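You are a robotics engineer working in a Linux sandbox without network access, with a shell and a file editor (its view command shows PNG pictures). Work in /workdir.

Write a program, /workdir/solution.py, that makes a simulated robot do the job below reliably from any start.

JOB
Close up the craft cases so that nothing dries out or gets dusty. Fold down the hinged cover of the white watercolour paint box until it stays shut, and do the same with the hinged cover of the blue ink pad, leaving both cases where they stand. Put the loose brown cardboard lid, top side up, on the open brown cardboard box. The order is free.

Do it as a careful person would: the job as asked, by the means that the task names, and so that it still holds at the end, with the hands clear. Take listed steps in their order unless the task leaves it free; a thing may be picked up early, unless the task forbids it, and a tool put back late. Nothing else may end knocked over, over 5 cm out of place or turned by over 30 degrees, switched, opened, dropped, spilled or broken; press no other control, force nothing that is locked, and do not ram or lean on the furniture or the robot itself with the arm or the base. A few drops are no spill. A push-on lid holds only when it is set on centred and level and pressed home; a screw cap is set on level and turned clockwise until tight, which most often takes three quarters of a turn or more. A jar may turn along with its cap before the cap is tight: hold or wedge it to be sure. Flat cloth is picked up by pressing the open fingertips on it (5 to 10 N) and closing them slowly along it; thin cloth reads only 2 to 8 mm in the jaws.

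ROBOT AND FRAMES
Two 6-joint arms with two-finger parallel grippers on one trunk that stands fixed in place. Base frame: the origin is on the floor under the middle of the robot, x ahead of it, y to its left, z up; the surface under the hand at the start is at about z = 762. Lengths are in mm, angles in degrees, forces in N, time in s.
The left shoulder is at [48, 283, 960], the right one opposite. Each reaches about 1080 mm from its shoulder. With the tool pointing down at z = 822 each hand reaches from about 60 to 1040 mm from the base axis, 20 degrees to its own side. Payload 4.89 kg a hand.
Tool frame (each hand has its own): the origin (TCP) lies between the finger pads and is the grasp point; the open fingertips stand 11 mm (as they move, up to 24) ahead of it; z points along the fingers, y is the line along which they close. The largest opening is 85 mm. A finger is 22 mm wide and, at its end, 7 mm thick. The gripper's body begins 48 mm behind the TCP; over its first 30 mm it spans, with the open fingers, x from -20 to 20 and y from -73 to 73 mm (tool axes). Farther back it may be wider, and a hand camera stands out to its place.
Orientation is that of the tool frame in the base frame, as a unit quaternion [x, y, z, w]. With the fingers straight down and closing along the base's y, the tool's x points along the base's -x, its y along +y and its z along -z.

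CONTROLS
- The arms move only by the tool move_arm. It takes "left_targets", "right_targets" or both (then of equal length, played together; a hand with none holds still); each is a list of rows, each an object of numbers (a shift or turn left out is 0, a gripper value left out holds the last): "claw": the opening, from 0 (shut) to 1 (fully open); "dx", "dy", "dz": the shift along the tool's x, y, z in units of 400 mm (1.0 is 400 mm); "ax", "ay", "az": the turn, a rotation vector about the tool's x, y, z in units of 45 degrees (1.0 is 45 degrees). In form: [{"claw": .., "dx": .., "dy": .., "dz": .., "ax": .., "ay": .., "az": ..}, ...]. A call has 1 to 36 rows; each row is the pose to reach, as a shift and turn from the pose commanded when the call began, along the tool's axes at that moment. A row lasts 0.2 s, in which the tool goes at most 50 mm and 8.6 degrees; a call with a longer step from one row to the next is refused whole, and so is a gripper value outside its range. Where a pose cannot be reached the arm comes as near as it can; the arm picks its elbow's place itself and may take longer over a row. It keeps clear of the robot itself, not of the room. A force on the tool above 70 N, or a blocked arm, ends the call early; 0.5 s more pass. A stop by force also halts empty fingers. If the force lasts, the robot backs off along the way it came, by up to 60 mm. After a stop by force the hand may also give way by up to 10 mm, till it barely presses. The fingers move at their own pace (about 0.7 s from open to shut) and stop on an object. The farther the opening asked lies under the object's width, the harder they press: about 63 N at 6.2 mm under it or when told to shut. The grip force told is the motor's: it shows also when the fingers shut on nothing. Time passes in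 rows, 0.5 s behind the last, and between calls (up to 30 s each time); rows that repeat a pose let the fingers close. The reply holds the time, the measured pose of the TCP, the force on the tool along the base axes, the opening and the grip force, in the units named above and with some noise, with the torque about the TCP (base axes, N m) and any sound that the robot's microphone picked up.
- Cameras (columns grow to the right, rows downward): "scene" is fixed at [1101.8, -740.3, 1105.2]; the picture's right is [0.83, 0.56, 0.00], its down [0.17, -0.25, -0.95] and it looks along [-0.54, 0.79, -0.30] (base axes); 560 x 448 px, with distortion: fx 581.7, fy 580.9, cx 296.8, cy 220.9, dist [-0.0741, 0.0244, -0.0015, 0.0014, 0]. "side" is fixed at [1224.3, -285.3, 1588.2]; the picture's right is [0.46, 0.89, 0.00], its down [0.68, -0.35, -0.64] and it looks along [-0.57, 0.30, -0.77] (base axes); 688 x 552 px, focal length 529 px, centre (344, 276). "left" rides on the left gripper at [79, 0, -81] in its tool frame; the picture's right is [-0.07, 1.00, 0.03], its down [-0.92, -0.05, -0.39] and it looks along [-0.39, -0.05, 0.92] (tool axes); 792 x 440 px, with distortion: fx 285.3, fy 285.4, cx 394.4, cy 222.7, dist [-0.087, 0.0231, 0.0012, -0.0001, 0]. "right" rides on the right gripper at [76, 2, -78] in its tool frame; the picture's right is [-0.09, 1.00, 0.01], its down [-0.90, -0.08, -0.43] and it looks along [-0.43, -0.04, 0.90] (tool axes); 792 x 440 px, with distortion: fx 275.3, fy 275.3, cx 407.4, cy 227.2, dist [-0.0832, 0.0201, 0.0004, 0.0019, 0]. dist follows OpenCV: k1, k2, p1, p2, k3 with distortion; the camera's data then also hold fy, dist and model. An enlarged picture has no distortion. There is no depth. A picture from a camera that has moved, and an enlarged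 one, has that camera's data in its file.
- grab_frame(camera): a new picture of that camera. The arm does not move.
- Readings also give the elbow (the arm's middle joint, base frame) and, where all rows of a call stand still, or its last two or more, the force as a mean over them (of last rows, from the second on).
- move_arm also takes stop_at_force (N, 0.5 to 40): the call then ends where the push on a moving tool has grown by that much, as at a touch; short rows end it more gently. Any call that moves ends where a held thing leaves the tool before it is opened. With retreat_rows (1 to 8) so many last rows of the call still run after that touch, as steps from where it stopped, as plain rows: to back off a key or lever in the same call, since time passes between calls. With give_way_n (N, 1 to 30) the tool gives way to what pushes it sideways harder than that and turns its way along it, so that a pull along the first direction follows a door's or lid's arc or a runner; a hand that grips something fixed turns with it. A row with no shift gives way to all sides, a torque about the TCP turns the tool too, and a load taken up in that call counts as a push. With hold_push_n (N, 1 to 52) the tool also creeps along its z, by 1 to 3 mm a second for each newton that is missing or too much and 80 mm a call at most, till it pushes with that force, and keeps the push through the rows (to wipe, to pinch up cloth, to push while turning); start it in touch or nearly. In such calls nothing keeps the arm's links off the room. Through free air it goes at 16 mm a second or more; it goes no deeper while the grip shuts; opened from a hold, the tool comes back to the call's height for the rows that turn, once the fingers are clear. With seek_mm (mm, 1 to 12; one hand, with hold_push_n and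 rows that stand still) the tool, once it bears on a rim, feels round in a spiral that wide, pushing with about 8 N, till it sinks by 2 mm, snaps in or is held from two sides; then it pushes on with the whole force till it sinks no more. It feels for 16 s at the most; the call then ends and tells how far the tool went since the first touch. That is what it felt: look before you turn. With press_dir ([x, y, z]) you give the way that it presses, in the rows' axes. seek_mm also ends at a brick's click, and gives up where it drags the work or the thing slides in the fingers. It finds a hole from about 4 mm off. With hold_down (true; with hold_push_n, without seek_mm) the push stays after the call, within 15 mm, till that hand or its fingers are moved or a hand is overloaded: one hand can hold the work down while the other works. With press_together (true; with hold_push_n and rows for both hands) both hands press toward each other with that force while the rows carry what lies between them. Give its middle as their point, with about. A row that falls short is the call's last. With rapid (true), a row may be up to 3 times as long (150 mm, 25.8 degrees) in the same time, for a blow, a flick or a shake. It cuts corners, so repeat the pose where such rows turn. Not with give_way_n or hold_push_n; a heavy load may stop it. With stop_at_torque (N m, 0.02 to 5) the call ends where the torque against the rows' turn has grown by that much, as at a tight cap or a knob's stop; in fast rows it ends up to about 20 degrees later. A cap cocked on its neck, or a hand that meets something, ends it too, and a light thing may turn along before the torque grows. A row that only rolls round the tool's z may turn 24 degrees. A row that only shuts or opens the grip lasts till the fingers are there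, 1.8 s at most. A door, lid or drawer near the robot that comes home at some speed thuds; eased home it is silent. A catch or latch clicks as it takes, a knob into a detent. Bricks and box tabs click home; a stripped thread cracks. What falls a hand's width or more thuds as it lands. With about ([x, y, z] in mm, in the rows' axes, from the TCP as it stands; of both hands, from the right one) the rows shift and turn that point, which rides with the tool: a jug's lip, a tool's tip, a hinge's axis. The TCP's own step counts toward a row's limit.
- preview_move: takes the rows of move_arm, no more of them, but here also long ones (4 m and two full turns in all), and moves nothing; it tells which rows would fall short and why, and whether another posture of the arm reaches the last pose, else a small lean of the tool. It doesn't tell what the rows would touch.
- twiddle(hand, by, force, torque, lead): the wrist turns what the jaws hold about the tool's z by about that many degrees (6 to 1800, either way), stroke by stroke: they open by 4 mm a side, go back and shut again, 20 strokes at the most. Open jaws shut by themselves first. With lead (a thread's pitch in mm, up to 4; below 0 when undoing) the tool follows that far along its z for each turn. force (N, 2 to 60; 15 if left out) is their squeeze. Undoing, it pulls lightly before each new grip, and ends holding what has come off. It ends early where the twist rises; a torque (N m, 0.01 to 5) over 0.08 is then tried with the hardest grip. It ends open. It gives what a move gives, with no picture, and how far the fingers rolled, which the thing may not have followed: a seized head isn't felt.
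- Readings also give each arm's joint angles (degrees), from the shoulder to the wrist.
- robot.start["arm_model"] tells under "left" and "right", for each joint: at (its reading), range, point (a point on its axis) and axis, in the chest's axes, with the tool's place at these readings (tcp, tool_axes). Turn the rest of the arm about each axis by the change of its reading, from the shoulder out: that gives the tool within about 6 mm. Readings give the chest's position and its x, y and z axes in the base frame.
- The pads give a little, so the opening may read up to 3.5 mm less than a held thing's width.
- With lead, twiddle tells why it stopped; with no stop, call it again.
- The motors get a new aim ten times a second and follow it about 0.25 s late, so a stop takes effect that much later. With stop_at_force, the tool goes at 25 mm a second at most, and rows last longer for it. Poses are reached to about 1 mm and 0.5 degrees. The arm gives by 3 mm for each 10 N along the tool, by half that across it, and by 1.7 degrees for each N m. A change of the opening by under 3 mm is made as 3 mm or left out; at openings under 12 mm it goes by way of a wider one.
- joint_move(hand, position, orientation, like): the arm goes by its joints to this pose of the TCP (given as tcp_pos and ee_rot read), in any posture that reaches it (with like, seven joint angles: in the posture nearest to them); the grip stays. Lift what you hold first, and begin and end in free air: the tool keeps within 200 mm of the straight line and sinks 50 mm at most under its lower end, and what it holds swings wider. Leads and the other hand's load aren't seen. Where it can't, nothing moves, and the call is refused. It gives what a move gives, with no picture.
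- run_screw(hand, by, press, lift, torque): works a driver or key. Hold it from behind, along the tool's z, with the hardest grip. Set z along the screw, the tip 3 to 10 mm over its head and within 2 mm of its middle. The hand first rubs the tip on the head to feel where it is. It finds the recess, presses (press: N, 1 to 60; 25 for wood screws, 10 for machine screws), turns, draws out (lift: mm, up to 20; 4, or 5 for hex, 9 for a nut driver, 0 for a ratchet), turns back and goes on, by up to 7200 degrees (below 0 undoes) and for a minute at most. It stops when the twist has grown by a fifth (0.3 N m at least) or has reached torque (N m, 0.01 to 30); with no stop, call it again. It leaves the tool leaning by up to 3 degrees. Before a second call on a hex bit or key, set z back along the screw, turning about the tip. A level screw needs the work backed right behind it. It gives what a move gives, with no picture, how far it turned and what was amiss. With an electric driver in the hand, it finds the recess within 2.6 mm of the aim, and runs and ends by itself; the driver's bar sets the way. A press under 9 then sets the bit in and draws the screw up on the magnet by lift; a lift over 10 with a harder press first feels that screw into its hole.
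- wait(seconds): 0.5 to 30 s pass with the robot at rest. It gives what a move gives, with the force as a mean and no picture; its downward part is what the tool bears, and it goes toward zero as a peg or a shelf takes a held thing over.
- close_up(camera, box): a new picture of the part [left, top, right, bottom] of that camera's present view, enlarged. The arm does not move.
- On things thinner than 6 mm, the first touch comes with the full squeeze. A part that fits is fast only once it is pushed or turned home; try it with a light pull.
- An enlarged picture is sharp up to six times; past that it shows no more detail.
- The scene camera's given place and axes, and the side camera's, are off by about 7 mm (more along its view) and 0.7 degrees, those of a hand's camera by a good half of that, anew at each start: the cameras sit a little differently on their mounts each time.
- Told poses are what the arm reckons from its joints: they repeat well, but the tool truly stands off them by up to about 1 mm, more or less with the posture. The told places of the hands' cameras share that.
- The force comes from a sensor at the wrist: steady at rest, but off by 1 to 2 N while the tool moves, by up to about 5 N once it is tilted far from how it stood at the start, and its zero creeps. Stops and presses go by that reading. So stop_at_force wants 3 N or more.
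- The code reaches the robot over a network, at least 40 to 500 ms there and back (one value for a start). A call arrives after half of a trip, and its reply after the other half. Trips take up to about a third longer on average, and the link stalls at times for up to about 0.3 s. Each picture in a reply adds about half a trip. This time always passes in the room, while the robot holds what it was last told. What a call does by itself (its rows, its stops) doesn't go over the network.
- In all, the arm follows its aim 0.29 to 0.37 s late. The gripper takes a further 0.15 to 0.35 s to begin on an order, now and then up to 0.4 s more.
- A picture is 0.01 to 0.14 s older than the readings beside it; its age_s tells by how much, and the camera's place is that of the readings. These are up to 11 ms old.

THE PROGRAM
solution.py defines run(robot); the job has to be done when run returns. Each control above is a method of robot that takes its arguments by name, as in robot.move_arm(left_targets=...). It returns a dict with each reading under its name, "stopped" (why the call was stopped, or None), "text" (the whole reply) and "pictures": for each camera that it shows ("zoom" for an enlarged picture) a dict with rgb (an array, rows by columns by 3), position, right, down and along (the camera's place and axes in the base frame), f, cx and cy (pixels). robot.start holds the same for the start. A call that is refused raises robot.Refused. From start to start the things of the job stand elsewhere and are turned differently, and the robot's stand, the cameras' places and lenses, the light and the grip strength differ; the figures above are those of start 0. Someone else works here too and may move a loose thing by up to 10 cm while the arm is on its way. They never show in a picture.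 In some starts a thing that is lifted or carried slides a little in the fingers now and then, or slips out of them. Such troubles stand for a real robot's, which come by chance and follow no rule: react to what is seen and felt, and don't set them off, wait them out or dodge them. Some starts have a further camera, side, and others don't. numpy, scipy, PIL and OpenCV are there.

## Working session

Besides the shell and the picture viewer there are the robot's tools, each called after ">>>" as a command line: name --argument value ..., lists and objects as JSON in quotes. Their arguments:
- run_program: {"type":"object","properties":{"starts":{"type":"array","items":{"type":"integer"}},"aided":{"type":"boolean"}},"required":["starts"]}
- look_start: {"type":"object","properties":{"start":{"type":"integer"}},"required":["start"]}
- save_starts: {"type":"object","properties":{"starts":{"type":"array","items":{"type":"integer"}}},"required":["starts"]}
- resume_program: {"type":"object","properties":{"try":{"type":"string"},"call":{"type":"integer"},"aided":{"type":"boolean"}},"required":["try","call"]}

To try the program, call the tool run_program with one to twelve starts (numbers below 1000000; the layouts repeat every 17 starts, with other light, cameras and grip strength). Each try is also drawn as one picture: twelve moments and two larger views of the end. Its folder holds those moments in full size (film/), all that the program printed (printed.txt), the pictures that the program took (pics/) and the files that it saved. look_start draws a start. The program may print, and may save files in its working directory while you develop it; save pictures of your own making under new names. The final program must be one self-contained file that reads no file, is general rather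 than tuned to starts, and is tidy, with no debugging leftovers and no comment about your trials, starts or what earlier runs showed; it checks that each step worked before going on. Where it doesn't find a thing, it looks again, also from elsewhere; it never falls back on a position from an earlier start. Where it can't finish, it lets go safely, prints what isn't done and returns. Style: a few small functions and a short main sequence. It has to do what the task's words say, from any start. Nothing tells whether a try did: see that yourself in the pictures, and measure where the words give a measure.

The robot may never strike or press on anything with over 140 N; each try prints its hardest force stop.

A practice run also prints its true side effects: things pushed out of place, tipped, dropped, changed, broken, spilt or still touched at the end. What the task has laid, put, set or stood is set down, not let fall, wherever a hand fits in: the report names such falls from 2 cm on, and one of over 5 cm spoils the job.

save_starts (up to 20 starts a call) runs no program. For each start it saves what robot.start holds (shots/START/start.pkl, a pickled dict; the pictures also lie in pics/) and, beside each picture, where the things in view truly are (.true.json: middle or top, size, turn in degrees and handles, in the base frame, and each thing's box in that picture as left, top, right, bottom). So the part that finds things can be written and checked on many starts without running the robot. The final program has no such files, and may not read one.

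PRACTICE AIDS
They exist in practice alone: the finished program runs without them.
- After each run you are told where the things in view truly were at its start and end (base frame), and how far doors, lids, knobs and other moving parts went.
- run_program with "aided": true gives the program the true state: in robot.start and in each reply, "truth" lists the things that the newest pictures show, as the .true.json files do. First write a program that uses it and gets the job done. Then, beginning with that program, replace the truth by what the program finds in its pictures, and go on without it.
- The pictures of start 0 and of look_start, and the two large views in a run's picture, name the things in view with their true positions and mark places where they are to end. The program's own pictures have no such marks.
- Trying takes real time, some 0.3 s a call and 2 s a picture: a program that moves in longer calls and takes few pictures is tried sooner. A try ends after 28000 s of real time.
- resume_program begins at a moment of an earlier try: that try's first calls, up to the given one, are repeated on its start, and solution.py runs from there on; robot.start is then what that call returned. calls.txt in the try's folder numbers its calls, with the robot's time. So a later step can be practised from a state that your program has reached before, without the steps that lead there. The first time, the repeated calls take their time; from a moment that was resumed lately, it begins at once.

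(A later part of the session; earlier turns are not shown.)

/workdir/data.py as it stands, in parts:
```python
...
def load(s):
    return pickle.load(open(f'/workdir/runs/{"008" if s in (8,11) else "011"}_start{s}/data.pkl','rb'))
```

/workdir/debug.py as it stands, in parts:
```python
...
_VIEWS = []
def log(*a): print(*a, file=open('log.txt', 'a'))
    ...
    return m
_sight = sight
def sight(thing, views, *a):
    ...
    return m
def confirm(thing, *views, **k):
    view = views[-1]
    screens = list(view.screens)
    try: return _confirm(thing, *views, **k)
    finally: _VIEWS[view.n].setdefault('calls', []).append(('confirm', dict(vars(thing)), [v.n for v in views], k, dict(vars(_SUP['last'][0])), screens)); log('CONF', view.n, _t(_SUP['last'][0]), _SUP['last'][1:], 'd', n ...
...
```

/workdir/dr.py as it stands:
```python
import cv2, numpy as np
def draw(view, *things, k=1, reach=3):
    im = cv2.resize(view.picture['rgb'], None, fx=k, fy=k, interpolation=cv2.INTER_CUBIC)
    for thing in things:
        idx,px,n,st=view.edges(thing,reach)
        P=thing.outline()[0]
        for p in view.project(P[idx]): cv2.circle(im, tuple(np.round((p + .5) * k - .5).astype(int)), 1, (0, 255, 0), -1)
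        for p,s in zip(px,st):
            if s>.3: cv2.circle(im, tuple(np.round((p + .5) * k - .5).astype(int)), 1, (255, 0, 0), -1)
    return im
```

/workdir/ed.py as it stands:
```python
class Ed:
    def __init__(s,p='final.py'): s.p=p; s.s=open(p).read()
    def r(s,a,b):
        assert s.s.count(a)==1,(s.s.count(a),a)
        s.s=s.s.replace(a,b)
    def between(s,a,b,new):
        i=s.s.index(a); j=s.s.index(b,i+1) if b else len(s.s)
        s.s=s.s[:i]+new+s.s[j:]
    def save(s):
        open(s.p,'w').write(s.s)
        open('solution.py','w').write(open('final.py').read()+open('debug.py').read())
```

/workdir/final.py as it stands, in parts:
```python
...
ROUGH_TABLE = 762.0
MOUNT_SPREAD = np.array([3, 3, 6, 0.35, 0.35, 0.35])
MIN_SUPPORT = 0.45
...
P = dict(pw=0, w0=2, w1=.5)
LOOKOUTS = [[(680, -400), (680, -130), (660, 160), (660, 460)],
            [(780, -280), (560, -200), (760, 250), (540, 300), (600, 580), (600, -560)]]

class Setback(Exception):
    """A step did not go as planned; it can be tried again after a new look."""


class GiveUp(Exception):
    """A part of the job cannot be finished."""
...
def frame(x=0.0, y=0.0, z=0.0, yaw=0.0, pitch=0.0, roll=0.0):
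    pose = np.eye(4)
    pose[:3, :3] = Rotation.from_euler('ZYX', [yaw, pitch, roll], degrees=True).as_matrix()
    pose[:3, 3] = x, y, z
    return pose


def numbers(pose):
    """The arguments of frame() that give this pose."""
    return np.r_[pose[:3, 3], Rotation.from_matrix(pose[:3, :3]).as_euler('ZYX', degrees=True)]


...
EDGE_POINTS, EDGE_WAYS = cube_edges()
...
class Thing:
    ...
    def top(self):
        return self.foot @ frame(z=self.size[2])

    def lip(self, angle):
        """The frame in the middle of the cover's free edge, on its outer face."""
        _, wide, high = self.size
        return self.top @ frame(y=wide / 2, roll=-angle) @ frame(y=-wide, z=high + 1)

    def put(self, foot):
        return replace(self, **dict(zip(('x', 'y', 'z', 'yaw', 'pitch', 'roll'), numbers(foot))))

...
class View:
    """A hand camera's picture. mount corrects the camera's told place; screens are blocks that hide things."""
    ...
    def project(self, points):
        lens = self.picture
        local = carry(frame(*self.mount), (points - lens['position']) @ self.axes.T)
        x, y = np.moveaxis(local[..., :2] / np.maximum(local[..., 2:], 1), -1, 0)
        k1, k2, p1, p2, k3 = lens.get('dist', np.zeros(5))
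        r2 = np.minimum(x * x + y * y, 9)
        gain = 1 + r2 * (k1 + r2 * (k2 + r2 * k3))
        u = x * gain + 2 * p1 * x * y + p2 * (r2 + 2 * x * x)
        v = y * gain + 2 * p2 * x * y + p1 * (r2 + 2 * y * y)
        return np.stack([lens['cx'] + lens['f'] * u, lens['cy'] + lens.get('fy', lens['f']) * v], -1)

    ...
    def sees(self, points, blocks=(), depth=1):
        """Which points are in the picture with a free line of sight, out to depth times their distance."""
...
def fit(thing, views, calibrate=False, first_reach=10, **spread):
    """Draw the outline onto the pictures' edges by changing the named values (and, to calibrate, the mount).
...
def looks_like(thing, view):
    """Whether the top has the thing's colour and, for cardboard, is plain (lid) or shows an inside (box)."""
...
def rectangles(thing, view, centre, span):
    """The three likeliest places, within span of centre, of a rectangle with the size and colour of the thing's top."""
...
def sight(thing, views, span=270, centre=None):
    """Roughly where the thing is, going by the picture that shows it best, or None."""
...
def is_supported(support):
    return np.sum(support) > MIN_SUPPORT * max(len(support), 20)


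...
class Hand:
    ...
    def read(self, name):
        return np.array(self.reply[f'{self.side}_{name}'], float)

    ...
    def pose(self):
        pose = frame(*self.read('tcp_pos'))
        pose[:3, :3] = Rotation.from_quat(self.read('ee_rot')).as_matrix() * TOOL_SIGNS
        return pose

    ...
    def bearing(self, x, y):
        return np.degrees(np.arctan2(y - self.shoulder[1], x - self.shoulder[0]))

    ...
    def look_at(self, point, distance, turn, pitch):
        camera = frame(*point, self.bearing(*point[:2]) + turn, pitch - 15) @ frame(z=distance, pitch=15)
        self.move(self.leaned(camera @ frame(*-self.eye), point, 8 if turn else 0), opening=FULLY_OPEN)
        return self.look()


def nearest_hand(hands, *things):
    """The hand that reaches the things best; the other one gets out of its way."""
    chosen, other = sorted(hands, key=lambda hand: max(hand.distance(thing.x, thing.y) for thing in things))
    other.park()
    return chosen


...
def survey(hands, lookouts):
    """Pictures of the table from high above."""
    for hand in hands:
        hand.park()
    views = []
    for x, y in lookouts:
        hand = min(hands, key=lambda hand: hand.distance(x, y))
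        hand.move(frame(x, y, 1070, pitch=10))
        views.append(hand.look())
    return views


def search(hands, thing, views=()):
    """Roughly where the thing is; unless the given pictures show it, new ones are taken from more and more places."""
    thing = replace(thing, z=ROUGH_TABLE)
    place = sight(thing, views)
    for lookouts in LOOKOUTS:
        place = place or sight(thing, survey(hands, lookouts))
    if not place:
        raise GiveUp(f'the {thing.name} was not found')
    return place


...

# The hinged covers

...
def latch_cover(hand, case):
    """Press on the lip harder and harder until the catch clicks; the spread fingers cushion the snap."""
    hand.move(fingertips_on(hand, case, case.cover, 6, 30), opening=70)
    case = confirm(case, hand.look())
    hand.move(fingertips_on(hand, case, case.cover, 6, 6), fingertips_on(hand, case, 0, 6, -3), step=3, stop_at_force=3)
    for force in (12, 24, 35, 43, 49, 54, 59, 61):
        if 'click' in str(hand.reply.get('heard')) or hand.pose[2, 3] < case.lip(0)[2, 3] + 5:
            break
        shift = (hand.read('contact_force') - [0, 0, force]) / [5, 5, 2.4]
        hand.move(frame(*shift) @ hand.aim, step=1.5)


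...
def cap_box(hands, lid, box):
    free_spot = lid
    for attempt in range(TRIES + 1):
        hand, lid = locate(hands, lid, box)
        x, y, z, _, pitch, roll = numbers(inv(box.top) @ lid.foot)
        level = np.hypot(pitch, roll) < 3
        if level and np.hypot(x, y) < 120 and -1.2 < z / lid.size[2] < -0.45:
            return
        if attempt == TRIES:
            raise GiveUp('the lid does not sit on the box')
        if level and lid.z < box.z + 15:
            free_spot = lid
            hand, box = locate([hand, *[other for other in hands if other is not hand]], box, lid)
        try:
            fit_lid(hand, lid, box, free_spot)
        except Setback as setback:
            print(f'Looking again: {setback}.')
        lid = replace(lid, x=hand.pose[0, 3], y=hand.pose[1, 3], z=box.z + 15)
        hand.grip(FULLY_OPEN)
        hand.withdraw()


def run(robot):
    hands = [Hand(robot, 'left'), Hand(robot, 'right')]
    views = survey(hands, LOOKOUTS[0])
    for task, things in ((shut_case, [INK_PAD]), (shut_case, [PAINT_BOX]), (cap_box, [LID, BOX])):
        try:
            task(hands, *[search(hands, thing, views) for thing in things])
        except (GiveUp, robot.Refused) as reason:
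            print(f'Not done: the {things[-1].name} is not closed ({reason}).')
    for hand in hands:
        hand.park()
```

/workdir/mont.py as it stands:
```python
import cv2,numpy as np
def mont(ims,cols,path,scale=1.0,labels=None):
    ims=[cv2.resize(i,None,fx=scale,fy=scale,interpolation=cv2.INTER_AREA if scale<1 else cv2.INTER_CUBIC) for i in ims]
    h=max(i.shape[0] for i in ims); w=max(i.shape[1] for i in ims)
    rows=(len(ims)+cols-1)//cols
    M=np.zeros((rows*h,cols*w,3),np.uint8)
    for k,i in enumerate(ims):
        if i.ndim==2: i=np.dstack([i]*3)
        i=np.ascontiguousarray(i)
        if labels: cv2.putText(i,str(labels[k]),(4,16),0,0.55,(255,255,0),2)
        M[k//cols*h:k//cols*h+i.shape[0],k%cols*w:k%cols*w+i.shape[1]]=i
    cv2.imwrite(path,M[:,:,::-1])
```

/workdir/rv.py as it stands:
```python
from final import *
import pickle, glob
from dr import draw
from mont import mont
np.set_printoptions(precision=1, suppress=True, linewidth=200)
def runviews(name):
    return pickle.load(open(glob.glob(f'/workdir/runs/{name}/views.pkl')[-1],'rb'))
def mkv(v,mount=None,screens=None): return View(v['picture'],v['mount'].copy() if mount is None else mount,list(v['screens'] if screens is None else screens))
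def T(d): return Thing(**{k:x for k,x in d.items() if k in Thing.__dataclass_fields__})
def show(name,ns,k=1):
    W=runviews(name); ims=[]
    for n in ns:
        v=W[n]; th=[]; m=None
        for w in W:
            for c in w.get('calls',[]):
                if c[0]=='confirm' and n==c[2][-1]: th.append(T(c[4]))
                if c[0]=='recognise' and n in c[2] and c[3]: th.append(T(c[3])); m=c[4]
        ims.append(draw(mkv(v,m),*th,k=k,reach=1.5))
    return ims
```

```bash
cd /workdir && python - <<'EOF'
from ed import Ed
e=Ed()
e.between("        usable = self.sees(points, blocks, np.inf)","        index = np.flatnonzero(usable)","""        silhouette = self.sees(points, blocks, np.inf)
        on_top = np.r_[np.zeros(len(points) - count, bool), EDGE_POINTS[:, 2] == 1]
        if P['tol'] and not thing.all_edges: silhouette = self.sees(points, [(m, h - [P['tol'], P['tol'], 0]) for m, h in blocks], np.inf)
        usable = silhouette | on_top & self.sees(points, blocks) if thing.all_edges else silhouette & on_top
""")
e.r("    held: bool = False","    all_edges: bool = False")
e.r("held=True","all_edges=True")
e.r("P = dict(pw=0, w0=2, w1=.5)","P = dict(pw=1.5, w0=2, w1=.3, tol=0)")
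e.save()
e=Ed('mkbench.py')
e.r("cover=cov,scale=1)","cover=cov,scale=1,all_edges=cov>20)")
e.r("range(-16,25,4)","range(-8,17,8)")
e.r("g,_=fit(g,V,True,","m[:]=vs[0]['mount']; g,_=fit(g,V,not place.hollow,25,")
e.r("f,s=fit(g,V,True,","f,s=fit(g,V,not place.hollow,")
e.save()
EOF
export OMP_NUM_THREADS=1 OPENBLAS_NUM_THREADS=1; time python mkbench.py bench.pkl 022_start{1,2,3,4,5,6,7,8} | tr -s ' ' | grep -v " 10[01]\.[0-9 ]*\] " | sed 's/ 0\. 0\. / /; s/start//'; python bench.py "[(0,2,.5,25,10,20),(1.5,2,.5,25,10,20),(1.5,2,.3,25,10,10),(1.5,2,.3,18,6,10)]"
```

```text
1 8 ink pad [ 828.5 -251.6 765.1 101.1 2.5] [ 1.3 -2.5 -5.7] [0.85, 0.91, 0.89]
1 12 ink pad [ 828.8 -252.6 763.6 101.4 -0.1] [ 1.5 -2.5 -6.4] [0.83, 0.91, 0.9]
1 19 int box [803.2 -2.8 765.9 100.3 3.7] [ 1.5 -3.2 -5.7] [0.85, 0.9, 0.87]
1 23 int box [803.2 -4.7 766.1 100.1 0.5] [ 1.7 -3.4 -5.9] [0.83, 0.9, 0.88]
2 8 ink pad [ 805.8 -280.4 765.8 100. 3.4] [-5. 1. 1.6] [0.86, 0.92, 0.85]
2 12 ink pad [ 806.3 -279.9 764.6 101. -1.1] [-5. 1.1 1.4] [0.87, 0.9, 0.86]
2 19 int box [782.9 -29.6 766.7 93.3 3.6] [-4.8 0.7 2.2] [0.87, 0.93, 0.86]
2 23 int box [783.7 -30.1 765.6 93.4 0.1] [-4.5 0.6 1.7] [0.85, 0.92, 0.88]
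2 26 ard lid [703.6 306.3 768.5 0. 0.1 101.1 0. ] [-1.6 1.7 -4.5] [0.86, 0.88, 0.88]
2 29 ard box [646.6 -20.2 767.1 102. 0. ] [-1.6 1.7 -4.7] [0.86, 0.79, 0.87]
2 36 ard lid [650.3 -22.1 798.9 -0.6 -2.8 99.3 0. ] [-5. 0.5 4.7] [0.91, 0.86, 0.82]
2 43 ard lid [636.7 -22.7 802.4 -7.7 -0.4 99.5 0. ] [-5.4 0.2 4.5] [0.89, 0.87, 0.86]
2 49 ard lid [636.7 -23.6 802.4 -7.6 -0.2 99.5 0. ] [-5.3 -0. 4.7] [0.9, 0.88, 0.85]
3 8 ink pad [ 777.3 -346. 756.6 99.7 3.9] [0.4 0.2 3.4] [0.87, 0.91, 0.85]
3 12 ink pad [ 777.8 -346.2 755.7 99.8 -1. ] [0.4 0.6 1.9] [0.85, 0.9, 0.84]
3 19 int box [786.3 -95.7 757.4 103.9 3.6] [ 1. -0.5 3.5] [0.86, 0.91, 0.85]
3 23 int box [788.5 -95.3 755.8 104.1 0.3] [ 0.9 -0.1 2.3] [0.81, 0.91, 0.85]
3 26 ard lid [804.4 513.7 759.1 -0.5 0.1 99.6 0. ] [ 3.5 -3.8 2. ] [0.9, 0.87, 0.88]
3 29 ard box [634.2 218.5 758.2 100.1 0. ] [ 3.2 -3.6 1.7] [0.79, 0.8, 0.77]
3 33 ard lid [869.6 500.1 759.5 -0.2 0.2 97.3 0. ] [ 3.3 -2.8 -2.2] [0.88, 0.86, 0.89]
3 36 ard box [633.5 218.9 759.6 99.6 0. ] [ 2.9 -3.9 1.8] [0.84, 0.77, 0.8]
3 43 ard lid [637.1 218.6 785.7 -0.1 0.1 99.9 0. ] [ 3.5 -3.4 1.7] [0.88, 0.87, 0.85]
4 8 ink pad [ 768.7 -331.6 753.3 100.5 4.5] [ 3.9 -1.7 -2.4] [0.85, 0.92, 0.86]
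4 12 ink pad [ 766.6 -331.6 753.4 100.2 2.8] [ 4.1 -1.5 -3.7] [0.85, 0.91, 0.88]
4 19 int box [773. -83.3 754.8 106. 3.6] [ 4.2 -2.6 -2.7] [0.86, 0.89, 0.86]
4 23 int box [770.9 -83.5 754.3 106.1 3.8] [ 4.3 -2.6 -2.8] [0.86, 0.89, 0.86]
4 36 ard lid [802.3 303.5 755.5 -0.4 0.3 100.2 0. ] [ 0.9 1.8 -0.4] [0.85, 0.85, 0.84]
4 39 ard box [780.2 129.8 755.7 100.6 0. ] [1.1 2. 0.2] [0.83, 0.82, 0.85]
4 46 ard lid [782.2 127.9 783.9 -0.5 0.7 100.3 0. ] [0. 1.1 0.3] [0.87, 0.8, 0.82]
5 8 ink pad [ 750.7 -325.4 763.5 101.3 4.5] [-0.2 -1.7 -2.2] [0.83, 0.9, 0.9]
5 12 ink pad [ 751.7 -326.1 761.6 101.7 0. ] [-0.6 -1.1 -3.6] [0.83, 0.89, 0.9]
5 19 int box [743.8 -75.2 764.2 94.3 5. ] [-0.2 -1.9 -1.8] [0.84, 0.86, 0.92]
5 23 int box [744.1 -75.2 764.1 94.2 0.9] [-0.4 -1.9 -1.8] [0.83, 0.89, 0.89]
5 26 ard lid [630.8 419.1 766.6 -0. 0.1 99.4 0. ] [-0.1 0.8 2.6] [0.88, 0.83, 0.88]
5 29 ard box [740.8 207.2 766. 100.3 0. ] [-0. 0.7 3.4] [0.86, 0.84, 0.86]
5 36 ard lid [739. 205.9 793.8 -0.1 0.1 99.6 0. ] [0.1 0.7 2.3] [0.88, 0.84, 0.88]
6 8 ink pad [ 765.1 -239.5 761.3 101.4 3.2] [ 0.2 0. -5.6] [0.83, 0.92, 0.91]
6 12 ink pad [ 766.2 -239.2 760.5 101.6 -0.2] [-0. 0.3 -6.1] [0.81, 0.92, 0.91]
6 19 int box [753.1 10.2 764.5 103. 3.4] [-1.2 -1. 1.1] [0.86, 0.89, 0.86]
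6 23 int box [753.9 10.1 763.3 103.2 0.2] [-1.5 -1. 0.7] [0.84, 0.88, 0.85]
6 26 ard lid [744.7 449.4 765.9 -0.1 0.4 99.8 0. ] [-0.7 -1.1 1.7] [0.75, 0.73, 0.8]
6 29 ard box [610.2 85.6 767.3 97.8 0. ] [-0.6 -1.1 1.9] [0.66, 0.72, 0.61]
6 36 ard lid [607.9 83.1 793.9 -0.1 -0.1 99.8 0. ] [-0.7 -1. 1.8] [0.79, 0.75, 0.76]
7 8 ink pad [ 785.6 -196.3 752.8 100.6 3.9] [-0. -1.9 -0.9] [0.85, 0.92, 0.88]
7 12 ink pad [ 786. -196.3 751.3 100.8 -0.6] [-0.3 -1.3 -2.8] [0.85, 0.9, 0.91]
7 19 int box [754.3 50.7 755. 101.9 3.5] [1.9 0.5 1.1] [0.84, 0.88, 0.87]
7 23 int box [755.5 50.7 752.6 102. 0. ] [ 2.3 1.8 -1.1] [0.81, 0.89, 0.87]
7 26 ard lid [585.4 378.2 755.6 0.2 0.2 100. 0. ] [2.7 1.4 2.2] [0.86, 0.78, 0.85]
7 29 ard box [639.4 82.2 758. 97.7 0. ] [2.6 1.4 2.2] [0.71, 0.74, 0.67]
7 36 ard lid [636.9 80. 783.3 0.1 0. 100.3 0. ] [2.5 1.9 2.6] [0.84, 0.81, 0.83]
8 8 ink pad [ 840.2 -239.8 753.7 100.8 3.3] [-0.4 -1.8 -0.2] [0.88, 0.93, 0.84]
8 12 ink pad [ 840.9 -239.7 754.7 100. -0.3] [ 0.6 -2. -2. ] [0.85, 0.92, 0.86]
8 45 ard lid [814.1 330.5 758.5 0. 0.3 101. 0. ] [-1.3 -1.4 -4.9] [0.9, 0.89, 0.9]
8 48 ard box [749.5 429.8 758. 99.5 0. ] [-0.6 -0.9 -5.2] [0.84, 0.87, 0.83]
8 52 ard lid [729.8 298.6 758.8 -0.2 -0.1 101.5 0. ] [-1.1 -2.1 -3.1] [0.88, 0.83, 0.89]
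8 55 ard box [750.9 430.7 753.1 104.2 0. ] [-0.5 -1.8 -2.9] [0.71, 0.86, 0.8]
8 62 ard lid [753. 429. 786.5 -0. -0.3 102. 0. ] [-0.8 -1.4 -2.9] [0.79, 0.83, 0.87]
{'pw': 0, 'w0': 2, 'w1': 0.5, 'r0': 25, 'r1': 10, 'z': 20} {'open': 0.97, 'shut': 1.0, 'lid': 0.83, 'box': 0.89}
{'pw': 1.5, 'w0': 2, 'w1': 0.5, 'r0': 25, 'r1': 10, 'z': 20} {'open': 1.0, 'shut': 1.0, 'lid': 0.78, 'box': 0.83}
{'pw': 1.5, 'w0': 2, 'w1': 0.3, 'r0': 25, 'r1': 10, 'z': 10} {'open': 1.0, 'shut': 1.0, 'lid': 0.81, 'box': 1.0}
{'pw': 1.5, 'w0': 2, 'w1': 0.3, 'r0': 18, 'r1': 6, 'z': 10} {'open': 0.97, 'shut': 0.93, 'lid': 0.69, 'box': 1.0}
144 144
real	0m24.640s
user	0m45.225s
sys	0m1.049s
```

```bash
cd /workdir && python - <<'EOF'
from ed import Ed
e=Ed()
e.r("    values = np.zeros(len(spread) + 6 * calibrate)","    values = np.r_[np.zeros(len(spread)), views[0].mount / MOUNT_SPREAD if calibrate else []]")
e.r("(110, 71, 7.7)","(110, 71, 7)"); e.r("(164, 66, 7.4)","(164, 66, 7)")
e.save()
e=Ed('bench.py')
e.r("            g,_=fit(","            if not t.hollow: m[:]=0\n            g,_=fit(")
e.save()
EOF
export OMP_NUM_THREADS=1 OPENBLAS_NUM_THREADS=1; python bench.py "[(0,2,.5,25,10,20),(1.5,2,.3,25,10,10),(1.5,2,.3,25,6,10),(1,2,.3,25,10,20)]"
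```

```text
{'pw': 0, 'w0': 2, 'w1': 0.5, 'r0': 25, 'r1': 10, 'z': 20} {'open': 0.97, 'shut': 1.0, 'lid': 0.86, 'box': 0.89}
{'pw': 1.5, 'w0': 2, 'w1': 0.3, 'r0': 25, 'r1': 10, 'z': 10} {'open': 1.0, 'shut': 1.0, 'lid': 0.81, 'box': 1.0}
{'pw': 1.5, 'w0': 2, 'w1': 0.3, 'r0': 25, 'r1': 6, 'z': 10} {'open': 1.0, 'shut': 1.0, 'lid': 0.81, 'box': 1.0}
{'pw': 1, 'w0': 2, 'w1': 0.3, 'r0': 25, 'r1': 10, 'z': 20} {'open': 1.0, 'shut': 1.0, 'lid': 0.86, 'box': 0.94}
144 144
```

```bash
cd /workdir && python - <<'EOF'
from ed import Ed
e=Ed()
e.r("P = dict(pw=1.5, w0=2, w1=.3, tol=0)\n","")
e.r("** P['pw']","** 1.5"); e.r("P['w0'] * reach, P['w1'] * reach","2 * reach, 0.3 * reach")
e.between("        if P['tol']","        usable = silhouette |","")
e.between("def sight(","def is_supported(",'''def sightings(thing, views, span=290, centre=None):
    """The distinct places at which any of the pictures seems to show the thing, the likeliest first."""
    ranked = [(score, place, view) for view in views for score, place in
              rectangles(thing, view, view.picture['position'] + [130, 0, 0] if centre is None else centre, span)]
    places = []
    for score, place, view in sorted(ranked, key=lambda entry: -entry[0]):
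        if score > 0.4 and all(gap(place, other) > 70 for other in places) and looks_like(place, view):
            places.append(place)
    return places


def refine(guess, views):
    """Fit a rough guess to pictures from several sides. All but the thin-rimmed box also calibrate the camera."""
    spread = {'x': 15, 'y': 15, 'z': 10, 'yaw': 5}
    if guess.hollow:
        return fit(fit(guess, views, 25, **spread)[0], views, 6, **spread)
    views[0].mount[:] = 0
    guess, _ = fit(guess, views, 25, calibrate=True, scale=0.04, **spread)
    spread.update({'cover': 10} if guess.hinged else {'pitch': 8, 'roll': 8})
    return fit(guess, views, 10, calibrate=True, scale=0.04, **spread)


def recognise(place, views):
    """The best supported fit of a sighted thing, over the cover's postures or the heights it may lie at, or None."""
    if place.hinged:
        postures = (0, 2), (0, 50), (0, 75), (0, 100), (0, 125), (180, 100)
        guesses = [replace(place, yaw=place.yaw + turn, cover=cover, all_edges=True) for turn, cover in postures]
    else:
        ray = place.top[:3, 3] - views[0].picture['position']
        guesses = [place.put(frame(*ray * rise / ray[2]) @ place.foot) for rise in range(-20, 41, 6)]
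    best, _ = max((refine(guess, views) for guess in guesses), key=evidence)
    found, support = refine(replace(best, all_edges=best.cover > 20), views)
    return found if all(map(is_supported, support)) and abs(found.scale - 1) < 0.12 else None


def evidence(fitted):
    return np.sum(np.concatenate(fitted[1]) - MIN_SUPPORT)


def gap(thing, other):
    return norm(thing.top[:3, 3] - other.top[:3, 3])


''')
e.r("def fit(thing, views, calibrate=False, first_reach=10, **spread):","def fit(thing, views, first_reach=10, calibrate=False, **spread):")
e.r("norm(found.top[:3, 3] - thing.top[:3, 3]) > 12","gap(found, thing) > 12")
e.r("key=lambda entry: entry[1][0].sum()","key=evidence")
e.save()
EOF
cat > bench2.py <<'EOF'
from rv import *
import final, sys, time
from multiprocessing import Pool
cv2.setNumThreads(1)
B=pickle.load(open(sys.argv[1],'rb'))
_ev=final.evidence; EV=[]
def ev(f): EV.append((_ev(f),f[0].cover)); return _ev(f)
final.evidence=ev
def job(i):
    b=B[i]; t=T(b['true']); res=[]
    for k in range(2 if t.hinged else 5):
        rng=np.random.default_rng(i*10+k); m=np.zeros(6)
        dm=(rng.normal(0,1,3)*[4,4,5]+b['mount'][:3])*(not t.hollow)
        if t.hollow: m[:]=b['views'][0]['mount']
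        V=[]
        for v in b['views']:
            p=dict(v['picture']); p['position']=p['position']-dm@np.array([p['right'],p['down'],p['along']]); V.append(View(p,m,v['screens']))
        g=sightings(replace(t,scale=1,z=762+rng.normal(0,6)+15*(t.z>780),all_edges=False),V[:1],170,t.top[:3,3])
        EV.clear(); f=g and recognise(g[0],V)
        if not f or gap(f,t)>4.5 or abs(f.cover-t.cover)+abs(f.pitch-t.pitch)+abs(f.roll-t.roll)>1.5: print(b['name'],b['ns'],t.name,dm-b['mount'][:3],f and (numbers(inv(t.top)@f.top),round(f.cover-t.cover,1)))
        if t.hinged and g: res.append((t.cover>50,max(e for e,c in EV if abs(c-t.cover)<15),max([e for e,c in EV if abs(c-t.cover)>15],default=0)))
    return res
R=np.array(sum(Pool(2).map(job,range(len(B))),[]))
for k in (0,1): r=R[R[:,0]==k]; print('open' if k else 'shut',r[:,1].min(),r[:,2].max(),np.sort(r[:,1]-r[:,2])[:5])
EOF
export OMP_NUM_THREADS=1 OPENBLAS_NUM_THREADS=1; time python bench2.py bench.pkl
```

```text
shut 69.61642251454245 45.06575139481427 [39.1 40.7 43.4 44.9 62.4]
open 106.0240947779098 92.88124154499529 [25.3 40.6 40.6 42.  45.8]
real	3m21.016s
user	6m4.088s
sys	0m2.228s
```

```bash
cd /workdir && python - <<'EOF'
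from ed import Ed
e=Ed()
e.between("LOOKOUTS = ","\n\nclass Setback","""LOOKOUTS = [(660, -400), (660, -120), (650, 170), (650, 470)]
MORE_LOOKOUTS = [(780, -260), (540, -160), (600, -560), (780, 40), (540, 320), (600, 600), (760, 320)]
""")
e.r("frame(x, y, 1070, pitch=10)","frame(x, y, 1080)")
e.between("def search(","# The hinged covers",'''def places_to_try(hands, thing):
    """Where the thing was last seen, then whatever looks like it in new pictures from more and more places."""
    if thing.x:
        yield thing
    for lookouts in (LOOKOUTS, MORE_LOOKOUTS):
        yield from sightings(replace(thing, z=ROUGH_TABLE), survey(hands, lookouts))[:3]


def measure(hand, thing):
    """The thing as three close pictures show it, or None. It is looked at twice if it moves meanwhile."""
    point = thing.top[:3, 3] + [0, 0, 30 * thing.hinged]
    for rank in (0, 0, 1):
        side = np.copysign(90, numbers(hand.aim)[3] - hand.bearing(*point[:2]))
        views = [hand.look_at(point, 310, side, 15)]
        places = sightings(thing, views, 170, point)
        if len(places) <= rank:
            break
        point[:2] = places[rank].x, places[rank].y
        views += [hand.look_at(point, 200, 0, -18), hand.look_at(point, 190, -side, 15)]
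        found = recognise(places[rank], views)
        if found:
            return found
    return None


def locate(hands, thing, *others):
    """The hand to use for the things, and the first one as it stands now."""
    for place in places_to_try(hands, thing):
        hand = nearest_hand(hands, place, *others)
        found = measure(hand, place)
        if found:
            return hand, found
    raise GiveUp(f'the {thing.name} was not found')


''')
e.r("locate([hand, *[other for other in hands if other is not hand]], box, lid)","locate(hands, replace(box, scale=lid.scale), lid)")
e.r("search(hands, thing, views)","(sightings(thing, views) or [thing])[0]")
e.r(" or hand.pose[2, 3] < case.lip(0)[2, 3] + 5","")
e.save()
e=Ed('debug.py')
e.between("_sight = sight","def confirm(",'''_sightings = sightings
def sightings(thing, views, *a):
    t0 = _time.process_time(); m = _sightings(thing, views, *a)
    _VIEWS[views[0].n].setdefault('calls', []).append(('sight', dict(vars(thing)), [v.n for v in views], a, [dict(vars(x)) for x in m]))
    log('SIGHT', thing.name, [v.n for v in views], [(round(x.x), round(x.y), round(x.yaw)) for x in m])
    return m
''')
e.save()
EOF
cat > sm.py <<'EOF'
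import sys,glob,re
for d in sorted(glob.glob(f'/workdir/runs/{sys.argv[1]}*'),key=lambda d:int(d.split('start')[1])):
    L=open(d+'/log.txt').read().split('\n')
    cov=[m.group(1) for l in L if re.match('REC (ink|paint)',l) and (m:=re.search(r'cov (\S+)\'',l))]
    F=[abs(float(m.group(1).split()[2])) for l in L if (m:=re.search(r' F \[(.*?)\]',l))]
    sup=[float(x) for l in L if l.startswith('CONF') for x in re.search(r'\(\[(.*?)\]',l).group(1).split(',')]
    print(d.split('/')[-1],'cov',' '.join(cov),'| clicks',sum('click' in l for l in L),'thud',sum('thud' in l for l in L),'Fmax',max(F),'None',sum(l.startswith('REC') and 'None' in l for l in L),'nosight',sum(l.startswith('SIGHT') and l.endswith('[]') for l in L),'lidREC',sum(l.startswith('REC cardboard lid') for l in L),'reach',sum('REACH' in l for l in L),'minsup',sorted(sup)[:2])
EOF
python sm.py 022
```

```text
022_start1 cov 101.3 -2.6 -0.5 100.7 -3.7 0.2 | clicks 2 thud 0 Fmax 30.5 None 4 nosight 0 lidREC 4 reach 0 minsup [0.64, 0.8]
022_start2 cov 101.4 2.2 -0.6 100.3 3.1 0.2 | clicks 2 thud 0 Fmax 8.7 None 6 nosight 0 lidREC 10 reach 0 minsup [0.29, 0.46]
022_start3 cov 101.3 1.8 -1.3 101.2 2.6 -0.5 | clicks 2 thud 0 Fmax 25.8 None 0 nosight 0 lidREC 3 reach 0 minsup [0.0, 0.55]
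022_start4 cov 94.1 -3.7 -3.3 101.6 -3.6 -3.8 | clicks 0 thud 0 Fmax 52.5 None 0 nosight 0 lidREC 2 reach 0 minsup [0.53, 0.65]
022_start5 cov 101.5 2.1 -0.1 100.7 3.5 -0.3 | clicks 2 thud 0 Fmax 46.5 None 0 nosight 0 lidREC 2 reach 0 minsup [0.51, 0.65]
022_start6 cov 101.3 1.1 -1.6 101.2 2.3 -0.3 | clicks 2 thud 0 Fmax 1.0 None 0 nosight 0 lidREC 2 reach 0 minsup [0.53, 0.54]
022_start7 cov 101.5 1.8 -0.7 101.2 2.7 -0.4 | clicks 2 thud 0 Fmax 4.3 None 0 nosight 0 lidREC 2 reach 0 minsup [0.61, 0.68]
022_start8 cov 101.3 -3.0 -0.7 | clicks 1 thud 0 Fmax 18.1 None 6 nosight 0 lidREC 3 reach 0 minsup [0.07, 0.78]
```

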